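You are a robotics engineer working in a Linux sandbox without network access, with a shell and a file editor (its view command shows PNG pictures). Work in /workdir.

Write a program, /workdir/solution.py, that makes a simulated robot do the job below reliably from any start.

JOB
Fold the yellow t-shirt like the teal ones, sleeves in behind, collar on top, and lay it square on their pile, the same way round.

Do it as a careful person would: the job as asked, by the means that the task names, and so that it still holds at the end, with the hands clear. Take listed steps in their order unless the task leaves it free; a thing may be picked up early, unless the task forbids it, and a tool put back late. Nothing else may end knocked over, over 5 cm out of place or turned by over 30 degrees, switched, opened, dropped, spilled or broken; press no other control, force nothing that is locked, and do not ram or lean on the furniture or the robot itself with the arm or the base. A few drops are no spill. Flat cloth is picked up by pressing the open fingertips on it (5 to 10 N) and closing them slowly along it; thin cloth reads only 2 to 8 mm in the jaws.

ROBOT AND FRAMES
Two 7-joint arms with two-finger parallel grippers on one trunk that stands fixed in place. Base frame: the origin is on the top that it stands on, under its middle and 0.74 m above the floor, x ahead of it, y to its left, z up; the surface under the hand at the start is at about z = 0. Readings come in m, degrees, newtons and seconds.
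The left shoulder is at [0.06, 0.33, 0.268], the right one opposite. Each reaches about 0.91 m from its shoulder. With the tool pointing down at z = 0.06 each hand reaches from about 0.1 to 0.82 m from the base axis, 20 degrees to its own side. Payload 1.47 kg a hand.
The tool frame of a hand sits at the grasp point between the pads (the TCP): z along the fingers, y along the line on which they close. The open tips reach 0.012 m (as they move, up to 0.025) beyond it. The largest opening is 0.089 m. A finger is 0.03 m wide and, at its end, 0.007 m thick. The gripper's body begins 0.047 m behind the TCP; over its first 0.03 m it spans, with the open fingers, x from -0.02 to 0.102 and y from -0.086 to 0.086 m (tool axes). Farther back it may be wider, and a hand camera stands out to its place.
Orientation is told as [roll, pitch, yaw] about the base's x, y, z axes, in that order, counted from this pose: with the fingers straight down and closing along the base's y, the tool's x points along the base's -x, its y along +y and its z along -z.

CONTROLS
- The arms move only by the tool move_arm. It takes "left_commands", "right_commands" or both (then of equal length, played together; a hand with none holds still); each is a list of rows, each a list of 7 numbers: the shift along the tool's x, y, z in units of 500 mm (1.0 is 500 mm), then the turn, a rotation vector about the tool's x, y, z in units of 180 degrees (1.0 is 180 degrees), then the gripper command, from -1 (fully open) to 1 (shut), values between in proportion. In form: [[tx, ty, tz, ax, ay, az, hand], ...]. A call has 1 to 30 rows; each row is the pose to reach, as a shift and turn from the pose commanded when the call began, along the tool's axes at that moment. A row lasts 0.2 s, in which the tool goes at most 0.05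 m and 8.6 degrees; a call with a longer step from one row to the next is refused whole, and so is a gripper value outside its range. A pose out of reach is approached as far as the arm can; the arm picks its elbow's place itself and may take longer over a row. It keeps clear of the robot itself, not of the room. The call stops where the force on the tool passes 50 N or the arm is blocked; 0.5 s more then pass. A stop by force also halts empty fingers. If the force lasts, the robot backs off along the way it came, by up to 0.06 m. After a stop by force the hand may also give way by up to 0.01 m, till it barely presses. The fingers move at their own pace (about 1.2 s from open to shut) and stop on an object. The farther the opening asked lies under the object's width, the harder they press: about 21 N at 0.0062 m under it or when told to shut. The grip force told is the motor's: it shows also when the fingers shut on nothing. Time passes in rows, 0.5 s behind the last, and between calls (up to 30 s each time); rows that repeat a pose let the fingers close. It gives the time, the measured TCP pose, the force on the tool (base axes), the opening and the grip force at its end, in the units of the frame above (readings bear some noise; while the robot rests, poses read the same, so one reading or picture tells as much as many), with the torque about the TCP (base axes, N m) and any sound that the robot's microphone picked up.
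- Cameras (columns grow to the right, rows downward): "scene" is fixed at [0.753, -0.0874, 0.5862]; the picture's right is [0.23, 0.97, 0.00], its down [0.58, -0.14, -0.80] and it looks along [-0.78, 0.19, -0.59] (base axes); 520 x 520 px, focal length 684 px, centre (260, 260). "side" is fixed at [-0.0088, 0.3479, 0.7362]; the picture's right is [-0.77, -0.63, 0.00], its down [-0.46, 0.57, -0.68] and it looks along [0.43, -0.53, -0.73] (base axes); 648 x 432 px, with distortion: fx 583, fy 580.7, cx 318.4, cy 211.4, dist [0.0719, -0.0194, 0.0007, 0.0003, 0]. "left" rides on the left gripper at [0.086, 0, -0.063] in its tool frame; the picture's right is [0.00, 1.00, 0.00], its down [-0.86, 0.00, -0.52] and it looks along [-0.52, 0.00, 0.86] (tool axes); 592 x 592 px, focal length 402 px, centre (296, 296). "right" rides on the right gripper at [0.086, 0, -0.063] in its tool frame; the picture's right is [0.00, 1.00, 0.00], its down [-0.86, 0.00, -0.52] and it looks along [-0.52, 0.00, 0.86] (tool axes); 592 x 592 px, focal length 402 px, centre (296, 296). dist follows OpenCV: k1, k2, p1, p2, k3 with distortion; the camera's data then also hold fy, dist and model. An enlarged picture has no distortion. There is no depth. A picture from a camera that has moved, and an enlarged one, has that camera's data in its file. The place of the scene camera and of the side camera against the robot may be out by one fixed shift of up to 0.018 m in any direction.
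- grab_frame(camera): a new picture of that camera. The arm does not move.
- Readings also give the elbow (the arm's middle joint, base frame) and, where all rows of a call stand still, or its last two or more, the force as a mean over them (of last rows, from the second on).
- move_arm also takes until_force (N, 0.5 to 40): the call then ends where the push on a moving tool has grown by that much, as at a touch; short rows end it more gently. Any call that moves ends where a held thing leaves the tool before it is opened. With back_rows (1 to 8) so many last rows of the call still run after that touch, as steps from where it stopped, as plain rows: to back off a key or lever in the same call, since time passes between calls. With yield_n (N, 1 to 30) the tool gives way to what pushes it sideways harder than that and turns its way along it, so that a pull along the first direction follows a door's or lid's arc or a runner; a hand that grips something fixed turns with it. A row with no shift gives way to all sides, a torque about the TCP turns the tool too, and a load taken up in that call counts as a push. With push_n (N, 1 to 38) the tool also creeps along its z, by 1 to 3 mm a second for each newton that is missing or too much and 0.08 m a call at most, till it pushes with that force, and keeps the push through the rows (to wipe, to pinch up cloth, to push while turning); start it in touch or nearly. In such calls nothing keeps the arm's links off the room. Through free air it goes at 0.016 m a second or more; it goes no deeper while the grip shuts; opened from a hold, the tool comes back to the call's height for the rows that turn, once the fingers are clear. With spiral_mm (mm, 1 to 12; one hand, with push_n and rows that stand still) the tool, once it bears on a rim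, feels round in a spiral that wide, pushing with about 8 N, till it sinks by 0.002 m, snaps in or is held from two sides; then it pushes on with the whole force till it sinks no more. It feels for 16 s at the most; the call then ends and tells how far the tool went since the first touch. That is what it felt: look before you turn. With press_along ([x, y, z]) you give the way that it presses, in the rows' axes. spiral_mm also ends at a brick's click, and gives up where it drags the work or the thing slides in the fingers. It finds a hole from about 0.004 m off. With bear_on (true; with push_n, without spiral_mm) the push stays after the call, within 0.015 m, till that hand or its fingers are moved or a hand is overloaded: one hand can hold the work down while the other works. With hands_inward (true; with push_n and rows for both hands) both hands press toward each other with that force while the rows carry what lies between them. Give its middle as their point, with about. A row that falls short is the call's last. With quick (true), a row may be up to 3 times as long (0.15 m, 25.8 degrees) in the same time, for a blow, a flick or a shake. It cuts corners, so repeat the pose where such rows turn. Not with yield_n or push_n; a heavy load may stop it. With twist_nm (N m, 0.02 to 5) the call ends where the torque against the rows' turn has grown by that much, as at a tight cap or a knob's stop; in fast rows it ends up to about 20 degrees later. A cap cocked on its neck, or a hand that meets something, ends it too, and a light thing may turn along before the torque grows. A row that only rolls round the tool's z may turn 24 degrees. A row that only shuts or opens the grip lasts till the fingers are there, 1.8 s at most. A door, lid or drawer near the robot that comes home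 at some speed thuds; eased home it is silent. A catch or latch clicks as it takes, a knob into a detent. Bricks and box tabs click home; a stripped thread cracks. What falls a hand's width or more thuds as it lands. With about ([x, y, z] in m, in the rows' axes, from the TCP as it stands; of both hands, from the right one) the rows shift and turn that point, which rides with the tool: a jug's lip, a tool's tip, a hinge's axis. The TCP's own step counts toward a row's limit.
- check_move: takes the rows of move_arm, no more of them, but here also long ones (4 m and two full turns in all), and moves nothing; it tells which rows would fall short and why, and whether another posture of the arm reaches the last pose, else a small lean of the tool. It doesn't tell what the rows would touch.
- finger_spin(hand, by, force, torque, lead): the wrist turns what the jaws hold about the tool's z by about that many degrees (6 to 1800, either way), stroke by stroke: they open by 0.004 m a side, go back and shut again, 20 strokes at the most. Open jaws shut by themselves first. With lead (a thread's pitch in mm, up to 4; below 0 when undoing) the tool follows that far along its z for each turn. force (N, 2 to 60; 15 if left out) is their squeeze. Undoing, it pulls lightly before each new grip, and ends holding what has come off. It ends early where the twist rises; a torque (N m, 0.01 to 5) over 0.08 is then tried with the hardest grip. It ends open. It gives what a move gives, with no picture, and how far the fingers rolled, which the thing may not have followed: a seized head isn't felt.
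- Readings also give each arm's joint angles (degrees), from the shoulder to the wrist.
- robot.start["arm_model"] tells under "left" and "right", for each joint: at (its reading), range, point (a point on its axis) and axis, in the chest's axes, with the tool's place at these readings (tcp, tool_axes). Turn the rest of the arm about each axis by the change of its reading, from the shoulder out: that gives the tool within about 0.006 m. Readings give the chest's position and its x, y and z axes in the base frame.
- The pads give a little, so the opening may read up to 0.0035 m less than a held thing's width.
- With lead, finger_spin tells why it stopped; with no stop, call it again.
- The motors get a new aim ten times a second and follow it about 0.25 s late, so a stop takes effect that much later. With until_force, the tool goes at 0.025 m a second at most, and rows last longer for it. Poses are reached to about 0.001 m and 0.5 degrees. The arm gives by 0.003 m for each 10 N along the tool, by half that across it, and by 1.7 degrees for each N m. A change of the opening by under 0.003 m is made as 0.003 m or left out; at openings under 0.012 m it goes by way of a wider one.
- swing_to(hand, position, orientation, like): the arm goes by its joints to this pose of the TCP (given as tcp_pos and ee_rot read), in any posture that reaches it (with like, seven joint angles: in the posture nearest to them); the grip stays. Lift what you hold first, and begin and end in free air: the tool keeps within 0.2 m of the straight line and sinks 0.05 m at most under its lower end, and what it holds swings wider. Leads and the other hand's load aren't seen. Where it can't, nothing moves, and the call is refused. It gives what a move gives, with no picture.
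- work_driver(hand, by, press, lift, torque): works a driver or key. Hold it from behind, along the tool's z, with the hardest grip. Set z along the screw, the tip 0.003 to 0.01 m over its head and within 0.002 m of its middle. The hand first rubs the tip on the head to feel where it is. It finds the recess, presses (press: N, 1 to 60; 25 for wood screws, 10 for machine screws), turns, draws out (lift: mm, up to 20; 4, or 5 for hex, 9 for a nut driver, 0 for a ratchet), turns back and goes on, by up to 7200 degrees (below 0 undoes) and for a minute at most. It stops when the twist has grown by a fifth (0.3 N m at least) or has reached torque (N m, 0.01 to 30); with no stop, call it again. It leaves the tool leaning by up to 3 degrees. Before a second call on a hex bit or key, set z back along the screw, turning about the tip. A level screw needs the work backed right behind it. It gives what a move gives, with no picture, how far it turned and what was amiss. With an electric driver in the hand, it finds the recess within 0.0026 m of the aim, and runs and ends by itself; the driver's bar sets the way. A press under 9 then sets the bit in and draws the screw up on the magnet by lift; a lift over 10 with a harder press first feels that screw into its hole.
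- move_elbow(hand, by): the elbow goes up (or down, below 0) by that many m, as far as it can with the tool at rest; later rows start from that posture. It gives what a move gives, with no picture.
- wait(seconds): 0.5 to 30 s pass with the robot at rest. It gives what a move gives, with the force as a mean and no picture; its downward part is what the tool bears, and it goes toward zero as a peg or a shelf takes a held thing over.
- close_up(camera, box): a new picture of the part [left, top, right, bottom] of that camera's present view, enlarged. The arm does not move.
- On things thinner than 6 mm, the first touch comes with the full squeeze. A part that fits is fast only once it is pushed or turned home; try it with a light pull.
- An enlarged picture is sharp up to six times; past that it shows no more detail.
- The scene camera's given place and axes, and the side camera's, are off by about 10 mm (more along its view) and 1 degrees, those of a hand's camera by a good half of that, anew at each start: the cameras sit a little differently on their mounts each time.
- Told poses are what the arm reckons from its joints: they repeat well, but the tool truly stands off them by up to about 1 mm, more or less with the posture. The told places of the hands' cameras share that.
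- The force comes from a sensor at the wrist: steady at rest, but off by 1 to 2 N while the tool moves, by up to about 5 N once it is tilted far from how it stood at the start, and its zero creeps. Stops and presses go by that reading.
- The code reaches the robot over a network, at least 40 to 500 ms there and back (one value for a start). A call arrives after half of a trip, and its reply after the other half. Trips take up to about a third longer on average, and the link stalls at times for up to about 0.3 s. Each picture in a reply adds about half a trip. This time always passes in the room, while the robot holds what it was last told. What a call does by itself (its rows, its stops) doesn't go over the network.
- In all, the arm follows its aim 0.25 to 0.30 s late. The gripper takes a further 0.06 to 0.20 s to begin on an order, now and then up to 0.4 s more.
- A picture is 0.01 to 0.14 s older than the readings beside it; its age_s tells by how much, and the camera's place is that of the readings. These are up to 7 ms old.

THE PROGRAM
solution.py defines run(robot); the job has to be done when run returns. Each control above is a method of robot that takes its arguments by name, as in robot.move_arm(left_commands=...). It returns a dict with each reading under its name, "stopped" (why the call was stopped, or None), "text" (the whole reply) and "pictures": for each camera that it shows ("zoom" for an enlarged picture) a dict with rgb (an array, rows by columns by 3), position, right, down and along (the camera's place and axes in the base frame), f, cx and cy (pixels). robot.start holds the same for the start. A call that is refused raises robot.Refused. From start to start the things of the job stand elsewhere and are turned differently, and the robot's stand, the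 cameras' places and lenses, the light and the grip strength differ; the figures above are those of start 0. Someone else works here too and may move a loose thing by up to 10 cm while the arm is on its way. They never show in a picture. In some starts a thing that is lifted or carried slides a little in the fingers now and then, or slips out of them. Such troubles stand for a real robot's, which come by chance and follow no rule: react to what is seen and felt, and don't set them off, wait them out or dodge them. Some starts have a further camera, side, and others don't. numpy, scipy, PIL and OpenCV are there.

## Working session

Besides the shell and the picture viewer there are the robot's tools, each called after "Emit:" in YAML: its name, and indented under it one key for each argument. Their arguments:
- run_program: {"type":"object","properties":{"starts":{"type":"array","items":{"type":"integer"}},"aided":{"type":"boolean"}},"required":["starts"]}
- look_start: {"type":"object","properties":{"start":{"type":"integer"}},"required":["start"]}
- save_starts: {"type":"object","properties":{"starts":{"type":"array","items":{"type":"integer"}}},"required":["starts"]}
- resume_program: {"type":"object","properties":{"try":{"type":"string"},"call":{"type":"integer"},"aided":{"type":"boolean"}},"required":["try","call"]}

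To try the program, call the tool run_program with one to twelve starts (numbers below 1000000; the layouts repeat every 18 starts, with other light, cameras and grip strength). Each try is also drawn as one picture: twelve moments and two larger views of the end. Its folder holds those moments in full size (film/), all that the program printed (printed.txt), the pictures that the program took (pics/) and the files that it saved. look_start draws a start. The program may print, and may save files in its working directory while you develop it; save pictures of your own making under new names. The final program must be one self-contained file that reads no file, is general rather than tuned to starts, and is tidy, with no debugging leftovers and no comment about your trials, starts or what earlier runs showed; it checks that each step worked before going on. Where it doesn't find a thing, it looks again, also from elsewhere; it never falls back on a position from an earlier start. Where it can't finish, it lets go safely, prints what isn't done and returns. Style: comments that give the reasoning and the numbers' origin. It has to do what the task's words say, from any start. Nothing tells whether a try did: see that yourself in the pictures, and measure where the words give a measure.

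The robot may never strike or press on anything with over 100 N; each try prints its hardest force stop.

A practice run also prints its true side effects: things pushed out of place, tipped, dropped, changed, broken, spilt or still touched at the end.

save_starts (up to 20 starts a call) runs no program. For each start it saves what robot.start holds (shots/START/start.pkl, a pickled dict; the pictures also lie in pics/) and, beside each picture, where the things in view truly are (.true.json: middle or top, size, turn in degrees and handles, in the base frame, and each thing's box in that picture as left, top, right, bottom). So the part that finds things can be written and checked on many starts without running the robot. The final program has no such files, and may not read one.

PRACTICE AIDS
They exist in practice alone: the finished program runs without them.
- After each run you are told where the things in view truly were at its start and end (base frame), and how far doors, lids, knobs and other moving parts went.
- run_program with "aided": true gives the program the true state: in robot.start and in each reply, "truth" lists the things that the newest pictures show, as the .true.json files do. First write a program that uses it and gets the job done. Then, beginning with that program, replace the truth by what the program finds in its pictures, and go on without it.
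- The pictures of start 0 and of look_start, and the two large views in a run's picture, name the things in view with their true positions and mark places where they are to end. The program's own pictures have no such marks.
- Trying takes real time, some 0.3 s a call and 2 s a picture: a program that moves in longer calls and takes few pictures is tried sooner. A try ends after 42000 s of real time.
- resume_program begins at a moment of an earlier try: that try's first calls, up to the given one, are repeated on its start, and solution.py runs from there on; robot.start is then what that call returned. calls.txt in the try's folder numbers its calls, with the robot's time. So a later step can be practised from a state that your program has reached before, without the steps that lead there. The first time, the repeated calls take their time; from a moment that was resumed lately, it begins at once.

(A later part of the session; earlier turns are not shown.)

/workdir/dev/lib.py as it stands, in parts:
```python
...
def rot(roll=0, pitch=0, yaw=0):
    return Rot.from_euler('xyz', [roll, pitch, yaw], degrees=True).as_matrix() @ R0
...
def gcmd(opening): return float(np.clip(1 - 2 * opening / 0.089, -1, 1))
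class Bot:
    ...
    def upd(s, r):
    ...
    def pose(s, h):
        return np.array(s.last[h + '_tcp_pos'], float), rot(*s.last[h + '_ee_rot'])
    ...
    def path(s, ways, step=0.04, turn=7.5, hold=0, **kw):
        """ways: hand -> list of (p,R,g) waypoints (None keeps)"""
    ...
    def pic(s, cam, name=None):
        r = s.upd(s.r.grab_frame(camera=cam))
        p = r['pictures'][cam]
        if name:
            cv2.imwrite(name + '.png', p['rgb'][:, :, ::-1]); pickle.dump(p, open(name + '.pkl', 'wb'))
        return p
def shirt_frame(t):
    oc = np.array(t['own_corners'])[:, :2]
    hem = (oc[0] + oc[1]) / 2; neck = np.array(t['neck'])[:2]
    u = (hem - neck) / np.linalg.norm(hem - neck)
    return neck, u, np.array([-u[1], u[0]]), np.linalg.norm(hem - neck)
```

View /workdir/view/a.png

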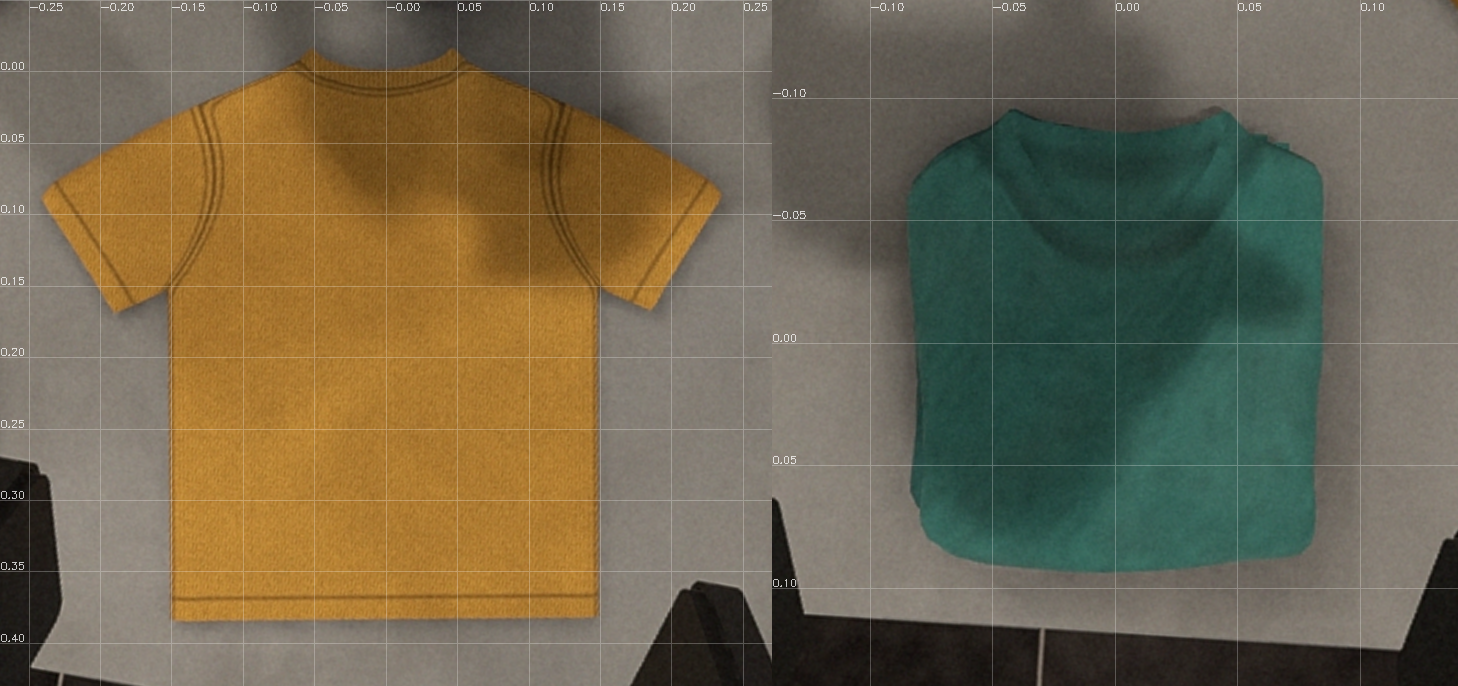

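```bash
cd /workdir; python3 -c "
import pkgutil,sys
print(sys.version)
print(sorted(m.name for m in pkgutil.iter_modules() if 'site-packages' in str(getattr(m.module_finder,'path',''))))"; python3 -c "import mujoco; print(mujoco.__version__)"; lscpu | grep -i "model name"
```

```text
3.13.15 (main, Aug  5 2026, 12:25:43) [GCC 15.3.0]
['OpenGL', 'PIL', 'absl', 'etils', 'fsspec', 'glfw', 'importlib_resources', 'mujoco', 'numpy', 'scipy', 'typing_extensions', 'zipp']
3.10.0bash: lscpu: command not found
```

```bash
cd /workdir; cat >> dev/lib.py <<'E'
SG = {'left': 1, 'right': -1}
def brief(b, tag, want):
    out = '%-12s t=%.1f' % (tag, b.last['t'])
    for h, w in want.items():
        p, R = b.pose(h)
        out += ' | %s err %.3f %.0fdeg j %s' % (h[0], np.linalg.norm(p - w[0]), np.degrees(Rot.from_matrix(R.T @ w[1]).magnitude()), np.round(b.last[h + '_joint angles']).astype(int).tolist())
    if b.last.get('stopped'): out += ' STOP ' + b.last['stopped']
    print(out)
    for l in b.last['text'].split('\n'):
        if 'short' in l or 'reach' in l: print('      ', l)
def spin(b, degs, step=23.):
    """pure roll about the tool z; degs: hand -> yaw change (base sense, tool down)"""
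    n = int(np.ceil(max(abs(d) for d in degs.values()) / step))
    return b.upd(b.r.move_arm(**{h + '_commands': [[0, 0, 0, 0, 0, float(-d * (i + 1) / n / 180), b.g[h]] for i in range(n)] for h, d in degs.items()}))
E
cat > dev/e2.py <<'E'
def run(robot):
    b = Bot(robot); t0 = time.time()
    neck, u, v, L = shirt_frame(b.truth['yellow t-shirt'])
    yaw = np.degrees(np.arctan2(u[1], u[0]))
    P = lambda a, c, z: np.array([*(neck + a * u + c * v), z])
    def go(tag, **w):
        b.path({h: [x] for h, x in w.items()}, step=0.048, turn=8.3); brief(b, tag, w)
    spin(b, {'left': 170, 'right': -170})
    go('over', left=((0.36, 0.33, 0.25), rot(0, 0, 180), None), right=((0.30, 0.0, 0.40), rot(0, 31, 180), None)); b.pic('right', 'over')
    go('pile', right=((0.33, -0.40, 0.30), rot(0, 31, 180), None)); b.pic('right', 'pile')
    g = gcmd(0.03)
    D = rot(0, 0, yaw + 180)
    go('pre', left=(P(0.365, 0.135, 0.12), D, g), right=(P(0.15, -0.1, 0.12), D, g))
    go('Lsleeve', left=(P(0.365, 0.135, 0.06), D, g), right=(P(0.11, 0.20, 0.06), D, g)); b.pic('scene', 'ls1'); b.pic('side', 'ls2')
    go('Lsleeve up', left=(P(0.365, 0.09, 0.08), D, g), right=(P(0.11, 0.09, 0.14), D, g))
    go('Lsleeve in', left=(P(0.365, 0.04, 0.06), D, g), right=(P(0.11, -0.03, 0.06), D, g))
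    go('mid', left=(P(0.25, 0.13, 0.1), D, g), right=(P(0.25, -0.13, 0.1), D, g))
    go('mid2', left=(P(0.12, 0.05, 0.1), D, g), right=(P(0.365, -0.135, 0.1), D, g))
    go('Rsleeve', left=(P(0.11, -0.20, 0.06), D, g), right=(P(0.365, -0.135, 0.06), D, g))
    go('mid2', left=(P(0.12, 0.05, 0.1), D, g), right=(P(0.365, -0.135, 0.1), D, g))
    go('hem180', left=(P(0.37, 0.07, 0.07), D, g), right=(P(0.37, -0.07, 0.07), D, g))
    DL, DR = rot(0, 0, yaw + 270), rot(0, 0, yaw - 270)
    go('hem270', left=(P(0.37, 0.06, 0.07), DL, g), right=(P(0.37, -0.06, 0.07), DR, g))
    go('collar270', left=(P(0.02, 0.06, 0.06), DL, g), right=(P(0.02, -0.06, 0.06), DR, g)); b.pic('scene', 'c1'); b.pic('side', 'c2')
    print('wall', time.time() - t0, time.ctime(t0))
E
cat dev/lib.py dev/e2.py > solution.py
```

```text
(no output)
```

Emit:
run_program:
  starts: [13,12,17,2,7]
  aided: true

```text
start 13: the program ran to its end; ended at 36 s after 20 calls; force stops 0; side effects: none; picture: runs/003_start13/film.png
truly, at the start (base frame, m): yellow t-shirt middle [0.255, 0.021, 0.002], its own corners (two of the hem, then the upper outer ends) [[0.417, 0.217, 0.002], [0.491, -0.075, 0.003], [0.213, -0.227, 0.003], [0.101, 0.219, 0.003]], the middle of its top edge [0.081, -0.023, 0.002], 100% lying open; folded teal t-shirt middle [0.326, -0.374, 0.03], turned 67.0 degrees; folded teal t-shirt middle [0.323, -0.376, 0.01], turned 64.0 degrees; shelf pin box middle [0.39, 0.505, 0.009], turned 174.0 degrees
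truly, at the end (base frame, m): yellow t-shirt middle [0.255, 0.021, 0.002], its own corners (two of the hem, then the upper outer ends) [[0.417, 0.217, 0.002], [0.491, -0.075, 0.003], [0.213, -0.227, 0.003], [0.101, 0.219, 0.003]], the middle of its top edge [0.081, -0.023, 0.002], 100% lying open; folded teal t-shirt middle [0.326, -0.374, 0.03], turned 67.0 degrees
over         t=4.3 | l err 0.001 0deg j [34, -40, -27, 144, -18, 74, 17] | r err 0.001 0deg j [60, -25, 8, 121, -26, 73, 72]
pile         t=7.4 | r err 0.001 0deg j [42, -92, -33, 159, -50, 82, 28]
pre          t=10.2 | l err 0.001 0deg j [43, -11, -22, 147, -6, 43, 40] | r err 0.002 0deg j [86, -25, -35, 156, -20, 46, 54]
Lsleeve      t=12.7 | l err 0.000 1deg j [44, -1, -22, 150, -1, 31, 37] | r err 0.002 0deg j [102, 27, -21, 113, 14, 43, 58]
Lsleeve up   t=15.5 | l err 0.001 0deg j [46, 1, -19, 144, 1, 36, 40] | r err 0.001 0deg j [102, 0, -26, 132, 0, 47, 61]
Lsleeve in   t=16.9 | l err 0.001 0deg j [48, 10, -16, 137, 5, 34, 42] | r err 0.001 0deg j [94, -7, -29, 157, -7, 30, 57]
mid          t=18.6 | l err 0.001 0deg j [49, -25, -15, 164, -10, 41, 57] | r err 0.001 0deg j [87, -7, -48, 145, -8, 40, 31]
mid2         t=21.0 | l err 0.001 0deg j [63, -20, 3, 160, 2, 40, 78] | r err 0.001 0deg j [79, 19, -48, 123, 19, 46, 5]
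Rsleeve      t=23.8 | l err 0.002 0deg j [67, 28, 4, 109, -3, 43, 87] | r err 0.001 0deg j [75, 24, -43, 123, 26, 41, 1]
mid2         t=26.5 | l err 0.001 0deg j [62, -20, 4, 160, 2, 40, 79] | r err 0.001 0deg j [78, 19, -46, 123, 19, 46, 5]
hem180       t=28.7 | l err 0.001 0deg j [44, 6, -16, 140, 3, 35, 40] | r err 0.001 0deg j [78, 28, -41, 116, 26, 45, 8]
hem270       t=31.6 | l err 0.001 0deg j [49, 7, -20, 139, 4, 35, 130] | r err 0.001 0deg j [92, 37, -56, 114, 40, 51, 90]
collar270    t=35.1 | l err 0.001 0deg j [53, -18, 37, 164, 19, 31, 176] | r err 0.001 1deg j [60, -23, 23, 171, 17, 32, 143]
wall 95.15891885757446 Mon Dec 28 19:33:13 2026

start 12: the program ran to its end; ended at 37 s after 20 calls; force stops 0; side effects: none; picture: runs/003_start12/film.png
truly, at the start (base frame, m): yellow t-shirt middle [0.255, 0.052, 0.002], its own corners (two of the hem, then the upper outer ends) [[0.492, 0.146, 0.002], [0.416, -0.145, 0.003], [0.099, -0.145, 0.003], [0.216, 0.3, 0.003]], the middle of its top edge [0.081, 0.098, 0.002], 100% lying open; folded teal t-shirt middle [0.375, -0.368, 0.03], turned 86.0 degrees; folded teal t-shirt middle [0.37, -0.372, 0.01], turned 84.0 degrees
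truly, at the end (base frame, m): yellow t-shirt middle [0.255, 0.052, 0.002], its own corners (two of the hem, then the upper outer ends) [[0.492, 0.146, 0.002], [0.416, -0.145, 0.003], [0.099, -0.145, 0.003], [0.216, 0.3, 0.003]], the middle of its top edge [0.081, 0.098, 0.002], 100% lying open
truly, parts that move: brown mailer left inner wall turns from 90 (shut) to 0 (open) degrees: 0 at the start, 0 to 0 on the way, 0 at the end; brown mailer left wall top turns from 90 (shut) to 0 (open) degrees: 0 at the start, 0 to 0 on the way, 0 at the end; brown mailer left outer wall turns from 90 (shut) to 0 (open) degrees: -0 at the start, -0 to -0 on the way, -0 at the end; brown mailer left back ear turns from 90 (shut) to 0 (open) degrees: 0 at the start, 0 to 0 on the way, 0 at the end; brown mailer left front ear turns from 90 (shut) to 0 (open) degrees: -0 at the start, -0 to -0 on the way, -0 at the end
over         t=5.1 | l err 0.001 0deg j [6, -35, -5, 144, -3, 70, 3] | r err 0.001 0deg j [51, -26, 14, 121, -23, 71, 69]
pile         t=8.7 | r err 0.002 0deg j [37, -88, -32, 159, -46, 78, 25]
pre          t=11.5 | l err 0.001 0deg j [18, 6, 8, 130, -1, 45, 12] | r err 0.002 0deg j [66, -18, -2, 155, -1, 44, 80]
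Lsleeve      t=13.8 | l err 0.002 0deg j [18, 12, 8, 132, -3, 35, 13] | r err 0.002 0deg j [72, 40, 1, 89, -1, 52, 88]
Lsleeve up   t=16.5 | l err 0.001 0deg j [21, 12, 10, 129, -3, 39, 19] | r err 0.001 0deg j [71, 13, 2, 116, 0, 51, 88]
Lsleeve in   t=18.0 | l err 0.001 0deg j [26, 17, 11, 126, -6, 37, 26] | r err 0.001 0deg j [69, 3, 3, 146, -1, 32, 88]
mid          t=19.7 | l err 0.001 0deg j [21, -12, 9, 153, 4, 39, 12] | r err 0.001 0deg j [56, -14, -10, 155, -4, 39, 64]
mid2         t=21.2 | l err 0.000 0deg j [38, -32, 20, 168, 15, 44, 29] | r err 0.000 1deg j [49, -2, -18, 142, 0, 40, 46]
Rsleeve      t=23.1 | l err 0.001 0deg j [44, 17, 37, 130, -17, 38, 78] | r err 0.000 0deg j [49, 4, -17, 144, 3, 32, 44]
mid2         t=25.9 | l err 0.001 0deg j [36, -32, 22, 168, 17, 44, 28] | r err 0.001 0deg j [48, -2, -17, 142, -2, 39, 47]
hem180       t=28.6 | l err 0.001 0deg j [19, 15, 14, 127, -6, 38, 23] | r err 0.000 0deg j [56, 12, -19, 132, 7, 37, 46]
hem270       t=31.6 | l err 0.000 0deg j [32, 15, 2, 126, -1, 39, 110] | r err 0.001 0deg j [66, 14, -28, 131, 11, 37, 134]
collar270    t=36.6 | l err 0.003 0deg j [99, -53, -46, 181, -46, 52, 175] | r err 0.002 0deg j [3, -11, 85, 150, 20, 33, 176]
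       left hand out of reach, approached as far as the arm can: row 8 (row 8: joint 4, 7 at its end (1 is at the shoulder); short by 0.004 m and 0.0 degrees)
wall 95.56461977958679 Mon Dec 28 19:33:15 2026

start 17: the program ran to its end; ended at 30 s after 20 calls; force stops 0; side effects: none; picture: runs/003_start17/film.png
truly, at the start (base frame, m): yellow t-shirt middle [0.301, 0.096, 0.002], its own corners (two of the hem, then the upper outer ends) [[0.531, 0.205, 0.002], [0.474, -0.091, 0.003], [0.158, -0.111, 0.003], [0.246, 0.341, 0.003]], the middle of its top edge [0.125, 0.13, 0.002], 100% lying open; folded teal t-shirt middle [0.443, -0.353, 0.03], turned 101.0 degrees; folded teal t-shirt middle [0.439, -0.362, 0.01], turned 98.0 degrees
truly, at the end (base frame, m): yellow t-shirt middle [0.301, 0.096, 0.002], its own corners (two of the hem, then the upper outer ends) [[0.531, 0.205, 0.002], [0.474, -0.091, 0.003], [0.158, -0.111, 0.003], [0.246, 0.341, 0.003]], the middle of its top edge [0.125, 0.13, 0.002], 100% lying open
over         t=4.0 | l err 0.001 0deg j [36, -41, -29, 144, -19, 74, 18] | r err 0.002 0deg j [21, -33, 35, 122, -7, 67, 56]
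pile         t=6.8 | r err 0.001 0deg j [15, -77, -25, 162, -28, 63, 8]
pre          t=9.7 | l err 0.001 0deg j [50, 10, -33, 126, 8, 46, 1] | r err 0.001 0deg j [35, -7, 25, 144, 4, 43, 68]
Lsleeve      t=11.7 | l err 0.001 0deg j [49, 18, -32, 128, 15, 37, -5] | r err 0.001 0deg j [58, 53, 21, 69, -19, 62, 92]
Lsleeve up   t=13.4 | l err 0.001 0deg j [53, 16, -31, 126, 13, 41, 2] | r err 0.001 0deg j [48, 24, 26, 103, -13, 56, 90]
Lsleeve in   t=14.6 | l err 0.001 0deg j [56, 21, -28, 124, 15, 39, 7] | r err 0.002 0deg j [41, 12, 26, 134, -9, 35, 85]
mid          t=16.0 | l err 0.001 0deg j [53, -11, -35, 150, -10, 39, 16] | r err 0.000 0deg j [26, 0, 18, 141, 0, 40, 55]
mid2         t=17.4 | l err 0.001 0deg j [58, -32, -18, 168, -14, 44, 41] | r err 0.001 0deg j [21, 12, 13, 126, -4, 43, 47]
Rsleeve      t=20.0 | l err 0.001 0deg j [74, 10, -2, 135, 1, 34, 60] | r err 0.001 0deg j [21, 16, 12, 128, -6, 36, 48]
mid2         t=22.0 | l err 0.001 0deg j [58, -32, -18, 168, -14, 44, 41] | r err 0.000 0deg j [21, 11, 13, 126, -4, 43, 46]
hem180       t=23.8 | l err 0.002 0deg j [54, 19, -31, 124, 15, 40, 3] | r err 0.001 0deg j [26, 23, 13, 115, -7, 43, 54]
hem270       t=27.4 | l err 0.001 0deg j [69, 23, -45, 123, 25, 43, 87] | r err 0.000 0deg j [41, 24, -3, 113, 2, 43, 138]
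collar270    t=30.1 | l err 0.003 0deg j [95, -75, -65, 182, -65, 75, 175] | r err 0.001 0deg j [116, 7, -35, 142, 7, 32, 175]
wall 79.8059492111206 Mon Dec 28 19:33:14 2026

start 2: the program ran to its end; ended at 35 s after 20 calls; force stops 0; side effects: none; picture: runs/003_start2/film.png
truly, at the start (base frame, m): yellow t-shirt middle [0.293, -0.067, 0.002], its own corners (two of the hem, then the upper outer ends) [[0.467, 0.119, 0.002], [0.522, -0.177, 0.003], [0.236, -0.312, 0.003], [0.152, 0.141, 0.003]], the middle of its top edge [0.116, -0.1, 0.002], 100% lying open; folded teal t-shirt middle [0.362, -0.463, 0.03], turned 120.0 degrees; folded teal t-shirt middle [0.362, -0.47, 0.01], turned 118.0 degrees
truly, at the end (base frame, m): yellow t-shirt middle [0.293, -0.067, 0.002], its own corners (two of the hem, then the upper outer ends) [[0.467, 0.119, 0.002], [0.522, -0.177, 0.003], [0.236, -0.312, 0.003], [0.152, 0.141, 0.003]], the middle of its top edge [0.116, -0.1, 0.002], 100% lying open; folded teal t-shirt middle [0.362, -0.463, 0.03], turned 120.0 degrees
truly, parts that move: brown mailer left inner wall turns from 90 (shut) to 0 (open) degrees: 0 at the start, 0 to 0 on the way, 0 at the end; brown mailer left wall top turns from 90 (shut) to 0 (open) degrees: 0 at the start, 0 to 0 on the way, 0 at the end; brown mailer left back ear turns from 90 (shut) to 0 (open) degrees: 0 at the start, 0 to 0 on the way, 0 at the end; brown mailer left outer wall turns from 90 (shut) to 0 (open) degrees: -0 at the start, -0 to -0 on the way, -0 at the end; brown mailer left lid wing turns from 90 (shut) to 0 (open) degrees: 0 at the start, 0 to 0 on the way, 0 at the end; brown mailer left front ear turns from 90 (shut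) to 0 (open) degrees: -0 at the start, -0 to -0 on the way, -0 at the end; brown mailer back wall turns from 90 (shut) to 0 (open) degrees: -0 at the start, -0 to -0 on the way, -0 at the end
over         t=5.0 | l err 0.003 1deg j [7, -35, -6, 144, -3, 70, 3] | r err 0.002 0deg j [29, -30, 29, 122, -12, 68, 60]
pile         t=7.6 | r err 0.001 1deg j [20, -80, -28, 161, -33, 66, 12]
pre          t=10.6 | l err 0.002 0deg j [16, 6, 14, 130, -2, 45, 43] | r err 0.003 1deg j [49, -31, -14, 164, -11, 47, 34]
Lsleeve      t=13.4 | l err 0.002 0deg j [17, 13, 13, 132, -5, 36, 45] | r err 0.002 1deg j [70, 14, 4, 129, -1, 36, 64]
Lsleeve up   t=15.7 | l err 0.001 0deg j [20, 16, 14, 125, -6, 40, 49] | r err 0.001 0deg j [65, -12, 2, 145, 0, 47, 55]
Lsleeve in   t=17.1 | l err 0.000 0deg j [25, 24, 14, 117, -9, 41, 55] | r err 0.001 0deg j [59, -18, -8, 167, -5, 30, 45]
mid          t=19.3 | l err 0.002 0deg j [24, -5, 19, 146, 3, 39, 52] | r err 0.001 0deg j [47, -10, -23, 150, -6, 39, 19]
mid2         t=20.9 | l err 0.001 0deg j [34, -3, 31, 143, 2, 39, 74] | r err 0.001 0deg j [44, 11, -24, 127, 6, 43, 5]
Rsleeve      t=22.9 | l err 0.001 0deg j [54, 46, 24, 82, -21, 57, 94] | r err 0.001 0deg j [45, 17, -25, 128, 12, 37, 1]
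mid2         t=24.7 | l err 0.001 0deg j [34, -3, 32, 143, 2, 39, 74] | r err 0.001 0deg j [46, 12, -26, 127, 7, 43, 5]
hem180       t=27.3 | l err 0.002 0deg j [20, 20, 17, 121, -9, 41, 53] | r err 0.001 0deg j [49, 18, -22, 123, 11, 40, 10]
hem270       t=31.0 | l err 0.002 0deg j [34, 20, 2, 119, -1, 41, 138] | r err 0.001 0deg j [64, 22, -36, 122, 19, 42, 94]
collar270    t=34.5 | l err 0.001 0deg j [171, 34, -88, 145, 51, 46, 144] | r err 0.001 0deg j [82, -46, -32, 181, -33, 44, 163]
wall 93.14286971092224 Mon Dec 28 19:33:14 2026

start 7: the program ran to its end; ended at 30 s after 20 calls; force stops 0; side effects: none; picture: runs/003_start7/film.png
truly, at the start (base frame, m): yellow t-shirt middle [0.373, 0.031, 0.002], its own corners (two of the hem, then the upper outer ends) [[0.571, 0.191, 0.002], [0.585, -0.11, 0.003], [0.283, -0.204, 0.003], [0.261, 0.256, 0.003]], the middle of its top edge [0.193, 0.022, 0.002], 100% lying open; folded teal t-shirt middle [0.376, -0.371, 0.03], turned 109.0 degrees; folded teal t-shirt middle [0.373, -0.382, 0.01], turned 107.0 degrees
truly, at the end (base frame, m): yellow t-shirt middle [0.373, 0.031, 0.002], its own corners (two of the hem, then the upper outer ends) [[0.571, 0.191, 0.002], [0.585, -0.11, 0.003], [0.283, -0.204, 0.003], [0.261, 0.256, 0.003]], the middle of its top edge [0.193, 0.022, 0.002], 100% lying open; folded teal t-shirt middle [0.376, -0.371, 0.03], turned 109.0 degrees; folded teal t-shirt middle [0.373, -0.382, 0.01], turned 107.0 degrees
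over         t=4.3 | l err 0.000 0deg j [10, -35, -8, 144, -5, 71, 5] | r err 0.002 0deg j [61, -25, 7, 121, -27, 73, 72]
pile         t=7.1 | r err 0.002 0deg j [43, -92, -34, 158, -51, 82, 29]
pre          t=9.5 | l err 0.001 0deg j [18, 16, 0, 115, 0, 49, 20] | r err 0.002 1deg j [98, -10, -56, 142, -13, 44, 49]
Lsleeve      t=11.6 | l err 0.001 0deg j [18, 22, 0, 118, 0, 40, 21] | r err 0.002 1deg j [96, 42, -36, 93, 29, 53, 47]
Lsleeve up   t=13.4 | l err 0.001 0deg j [21, 23, 1, 113, -1, 44, 26] | r err 0.001 0deg j [104, 18, -45, 116, 16, 53, 47]
Lsleeve in   t=14.9 | l err 0.001 0deg j [25, 29, 2, 108, -2, 44, 30] | r err 0.001 0deg j [104, 9, -50, 141, 13, 33, 41]
mid          t=16.5 | l err 0.001 0deg j [22, 1, 2, 140, 0, 39, 26] | r err 0.001 0deg j [86, 14, -56, 130, 17, 43, 16]
mid2         t=18.0 | l err 0.001 0deg j [32, -10, 13, 150, 3, 39, 46] | r err 0.001 0deg j [65, 34, -46, 105, 30, 54, 3]
Rsleeve      t=19.8 | l err 0.002 0deg j [47, 31, 18, 105, -13, 46, 74] | r err 0.000 0deg j [62, 37, -43, 106, 32, 50, 1]
mid2         t=21.8 | l err 0.002 0deg j [30, -10, 15, 151, 5, 38, 44] | r err 0.000 0deg j [65, 34, -47, 105, 30, 54, 3]
hem180       t=23.9 | l err 0.001 0deg j [19, 26, 6, 110, -4, 44, 29] | r err 0.001 0deg j [65, 41, -42, 97, 33, 54, 8]
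hem270       t=26.8 | l err 0.001 0deg j [34, 27, -10, 109, 7, 45, 113] | r err 0.000 0deg j [74, 50, -56, 94, 46, 62, 92]
collar270    t=29.1 | l err 0.001 0deg j [57, -15, 2, 165, 1, 31, 151] | r err 0.001 0deg j [166, 31, -98, 153, 48, 43, 114]
wall 78.2935676574707 Mon Dec 28 19:33:15 2026
```

```bash
cd /workdir; for d in runs/00[3-9]*; do echo $d; cat $d/printed.txt | cut -c1-260; done
```

```text
runs/003_start12
over         t=5.1 | l err 0.001 0deg j [6, -35, -5, 144, -3, 70, 3] | r err 0.001 0deg j [51, -26, 14, 121, -23, 71, 69]
pile         t=8.7 | r err 0.002 0deg j [37, -88, -32, 159, -46, 78, 25]
pre          t=11.5 | l err 0.001 0deg j [18, 6, 8, 130, -1, 45, 12] | r err 0.002 0deg j [66, -18, -2, 155, -1, 44, 80]
Lsleeve      t=13.8 | l err 0.002 0deg j [18, 12, 8, 132, -3, 35, 13] | r err 0.002 0deg j [72, 40, 1, 89, -1, 52, 88]
Lsleeve up   t=16.5 | l err 0.001 0deg j [21, 12, 10, 129, -3, 39, 19] | r err 0.001 0deg j [71, 13, 2, 116, 0, 51, 88]
Lsleeve in   t=18.0 | l err 0.001 0deg j [26, 17, 11, 126, -6, 37, 26] | r err 0.001 0deg j [69, 3, 3, 146, -1, 32, 88]
mid          t=19.7 | l err 0.001 0deg j [21, -12, 9, 153, 4, 39, 12] | r err 0.001 0deg j [56, -14, -10, 155, -4, 39, 64]
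mid2         t=21.2 | l err 0.000 0deg j [38, -32, 20, 168, 15, 44, 29] | r err 0.000 1deg j [49, -2, -18, 142, 0, 40, 46]
Rsleeve      t=23.1 | l err 0.001 0deg j [44, 17, 37, 130, -17, 38, 78] | r err 0.000 0deg j [49, 4, -17, 144, 3, 32, 44]
mid2         t=25.9 | l err 0.001 0deg j [36, -32, 22, 168, 17, 44, 28] | r err 0.001 0deg j [48, -2, -17, 142, -2, 39, 47]
hem180       t=28.6 | l err 0.001 0deg j [19, 15, 14, 127, -6, 38, 23] | r err 0.000 0deg j [56, 12, -19, 132, 7, 37, 46]
hem270       t=31.6 | l err 0.000 0deg j [32, 15, 2, 126, -1, 39, 110] | r err 0.001 0deg j [66, 14, -28, 131, 11, 37, 134]
collar270    t=36.6 | l err 0.003 0deg j [99, -53, -46, 181, -46, 52, 175] | r err 0.002 0deg j [3, -11, 85, 150, 20, 33, 176]
       left hand out of reach, approached as far as the arm can: row 8 (row 8: joint 4, 7 at its end (1 is at the shoulder); short by 0.004 m and 0.0 degrees)
wall 95.56461977958679 Mon Dec 28 19:33:15 2026
runs/003_start13
over         t=4.3 | l err 0.001 0deg j [34, -40, -27, 144, -18, 74, 17] | r err 0.001 0deg j [60, -25, 8, 121, -26, 73, 72]
pile         t=7.4 | r err 0.001 0deg j [42, -92, -33, 159, -50, 82, 28]
pre          t=10.2 | l err 0.001 0deg j [43, -11, -22, 147, -6, 43, 40] | r err 0.002 0deg j [86, -25, -35, 156, -20, 46, 54]
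Lsleeve      t=12.7 | l err 0.000 1deg j [44, -1, -22, 150, -1, 31, 37] | r err 0.002 0deg j [102, 27, -21, 113, 14, 43, 58]
Lsleeve up   t=15.5 | l err 0.001 0deg j [46, 1, -19, 144, 1, 36, 40] | r err 0.001 0deg j [102, 0, -26, 132, 0, 47, 61]
Lsleeve in   t=16.9 | l err 0.001 0deg j [48, 10, -16, 137, 5, 34, 42] | r err 0.001 0deg j [94, -7, -29, 157, -7, 30, 57]
mid          t=18.6 | l err 0.001 0deg j [49, -25, -15, 164, -10, 41, 57] | r err 0.001 0deg j [87, -7, -48, 145, -8, 40, 31]
mid2         t=21.0 | l err 0.001 0deg j [63, -20, 3, 160, 2, 40, 78] | r err 0.001 0deg j [79, 19, -48, 123, 19, 46, 5]
Rsleeve      t=23.8 | l err 0.002 0deg j [67, 28, 4, 109, -3, 43, 87] | r err 0.001 0deg j [75, 24, -43, 123, 26, 41, 1]
mid2         t=26.5 | l err 0.001 0deg j [62, -20, 4, 160, 2, 40, 79] | r err 0.001 0deg j [78, 19, -46, 123, 19, 46, 5]
hem180       t=28.7 | l err 0.001 0deg j [44, 6, -16, 140, 3, 35, 40] | r err 0.001 0deg j [78, 28, -41, 116, 26, 45, 8]
hem270       t=31.6 | l err 0.001 0deg j [49, 7, -20, 139, 4, 35, 130] | r err 0.001 0deg j [92, 37, -56, 114, 40, 51, 90]
collar270    t=35.1 | l err 0.001 0deg j [53, -18, 37, 164, 19, 31, 176] | r err 0.001 1deg j [60, -23, 23, 171, 17, 32, 143]
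wall 95.15891885757446 Mon Dec 28 19:33:13 2026
runs/003_start17
over         t=4.0 | l err 0.001 0deg j [36, -41, -29, 144, -19, 74, 18] | r err 0.002 0deg j [21, -33, 35, 122, -7, 67, 56]
pile         t=6.8 | r err 0.001 0deg j [15, -77, -25, 162, -28, 63, 8]
pre          t=9.7 | l err 0.001 0deg j [50, 10, -33, 126, 8, 46, 1] | r err 0.001 0deg j [35, -7, 25, 144, 4, 43, 68]
Lsleeve      t=11.7 | l err 0.001 0deg j [49, 18, -32, 128, 15, 37, -5] | r err 0.001 0deg j [58, 53, 21, 69, -19, 62, 92]
Lsleeve up   t=13.4 | l err 0.001 0deg j [53, 16, -31, 126, 13, 41, 2] | r err 0.001 0deg j [48, 24, 26, 103, -13, 56, 90]
Lsleeve in   t=14.6 | l err 0.001 0deg j [56, 21, -28, 124, 15, 39, 7] | r err 0.002 0deg j [41, 12, 26, 134, -9, 35, 85]
mid          t=16.0 | l err 0.001 0deg j [53, -11, -35, 150, -10, 39, 16] | r err 0.000 0deg j [26, 0, 18, 141, 0, 40, 55]
mid2         t=17.4 | l err 0.001 0deg j [58, -32, -18, 168, -14, 44, 41] | r err 0.001 0deg j [21, 12, 13, 126, -4, 43, 47]
Rsleeve      t=20.0 | l err 0.001 0deg j [74, 10, -2, 135, 1, 34, 60] | r err 0.001 0deg j [21, 16, 12, 128, -6, 36, 48]
mid2         t=22.0 | l err 0.001 0deg j [58, -32, -18, 168, -14, 44, 41] | r err 0.000 0deg j [21, 11, 13, 126, -4, 43, 46]
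hem180       t=23.8 | l err 0.002 0deg j [54, 19, -31, 124, 15, 40, 3] | r err 0.001 0deg j [26, 23, 13, 115, -7, 43, 54]
hem270       t=27.4 | l err 0.001 0deg j [69, 23, -45, 123, 25, 43, 87] | r err 0.000 0deg j [41, 24, -3, 113, 2, 43, 138]
collar270    t=30.1 | l err 0.003 0deg j [95, -75, -65, 182, -65, 75, 175] | r err 0.001 0deg j [116, 7, -35, 142, 7, 32, 175]
wall 79.8059492111206 Mon Dec 28 19:33:14 2026
runs/003_start2
over         t=5.0 | l err 0.003 1deg j [7, -35, -6, 144, -3, 70, 3] | r err 0.002 0deg j [29, -30, 29, 122, -12, 68, 60]
pile         t=7.6 | r err 0.001 1deg j [20, -80, -28, 161, -33, 66, 12]
pre          t=10.6 | l err 0.002 0deg j [16, 6, 14, 130, -2, 45, 43] | r err 0.003 1deg j [49, -31, -14, 164, -11, 47, 34]
Lsleeve      t=13.4 | l err 0.002 0deg j [17, 13, 13, 132, -5, 36, 45] | r err 0.002 1deg j [70, 14, 4, 129, -1, 36, 64]
Lsleeve up   t=15.7 | l err 0.001 0deg j [20, 16, 14, 125, -6, 40, 49] | r err 0.001 0deg j [65, -12, 2, 145, 0, 47, 55]
Lsleeve in   t=17.1 | l err 0.000 0deg j [25, 24, 14, 117, -9, 41, 55] | r err 0.001 0deg j [59, -18, -8, 167, -5, 30, 45]
mid          t=19.3 | l err 0.002 0deg j [24, -5, 19, 146, 3, 39, 52] | r err 0.001 0deg j [47, -10, -23, 150, -6, 39, 19]
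mid2         t=20.9 | l err 0.001 0deg j [34, -3, 31, 143, 2, 39, 74] | r err 0.001 0deg j [44, 11, -24, 127, 6, 43, 5]
Rsleeve      t=22.9 | l err 0.001 0deg j [54, 46, 24, 82, -21, 57, 94] | r err 0.001 0deg j [45, 17, -25, 128, 12, 37, 1]
mid2         t=24.7 | l err 0.001 0deg j [34, -3, 32, 143, 2, 39, 74] | r err 0.001 0deg j [46, 12, -26, 127, 7, 43, 5]
hem180       t=27.3 | l err 0.002 0deg j [20, 20, 17, 121, -9, 41, 53] | r err 0.001 0deg j [49, 18, -22, 123, 11, 40, 10]
hem270       t=31.0 | l err 0.002 0deg j [34, 20, 2, 119, -1, 41, 138] | r err 0.001 0deg j [64, 22, -36, 122, 19, 42, 94]
collar270    t=34.5 | l err 0.001 0deg j [171, 34, -88, 145, 51, 46, 144] | r err 0.001 0deg j [82, -46, -32, 181, -33, 44, 163]
wall 93.14286971092224 Mon Dec 28 19:33:14 2026
runs/003_start7
over         t=4.3 | l err 0.000 0deg j [10, -35, -8, 144, -5, 71, 5] | r err 0.002 0deg j [61, -25, 7, 121, -27, 73, 72]
pile         t=7.1 | r err 0.002 0deg j [43, -92, -34, 158, -51, 82, 29]
pre          t=9.5 | l err 0.001 0deg j [18, 16, 0, 115, 0, 49, 20] | r err 0.002 1deg j [98, -10, -56, 142, -13, 44, 49]
Lsleeve      t=11.6 | l err 0.001 0deg j [18, 22, 0, 118, 0, 40, 21] | r err 0.002 1deg j [96, 42, -36, 93, 29, 53, 47]
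Lsleeve up   t=13.4 | l err 0.001 0deg j [21, 23, 1, 113, -1, 44, 26] | r err 0.001 0deg j [104, 18, -45, 116, 16, 53, 47]
Lsleeve in   t=14.9 | l err 0.001 0deg j [25, 29, 2, 108, -2, 44, 30] | r err 0.001 0deg j [104, 9, -50, 141, 13, 33, 41]
mid          t=16.5 | l err 0.001 0deg j [22, 1, 2, 140, 0, 39, 26] | r err 0.001 0deg j [86, 14, -56, 130, 17, 43, 16]
mid2         t=18.0 | l err 0.001 0deg j [32, -10, 13, 150, 3, 39, 46] | r err 0.001 0deg j [65, 34, -46, 105, 30, 54, 3]
Rsleeve      t=19.8 | l err 0.002 0deg j [47, 31, 18, 105, -13, 46, 74] | r err 0.000 0deg j [62, 37, -43, 106, 32, 50, 1]
mid2         t=21.8 | l err 0.002 0deg j [30, -10, 15, 151, 5, 38, 44] | r err 0.000 0deg j [65, 34, -47, 105, 30, 54, 3]
hem180       t=23.9 | l err 0.001 0deg j [19, 26, 6, 110, -4, 44, 29] | r err 0.001 0deg j [65, 41, -42, 97, 33, 54, 8]
hem270       t=26.8 | l err 0.001 0deg j [34, 27, -10, 109, 7, 45, 113] | r err 0.000 0deg j [74, 50, -56, 94, 46, 62, 92]
collar270    t=29.1 | l err 0.001 0deg j [57, -15, 2, 165, 1, 31, 151] | r err 0.001 0deg j [166, 31, -98, 153, 48, 43, 114]
wall 78.2935676574707 Mon Dec 28 19:33:15 2026
```

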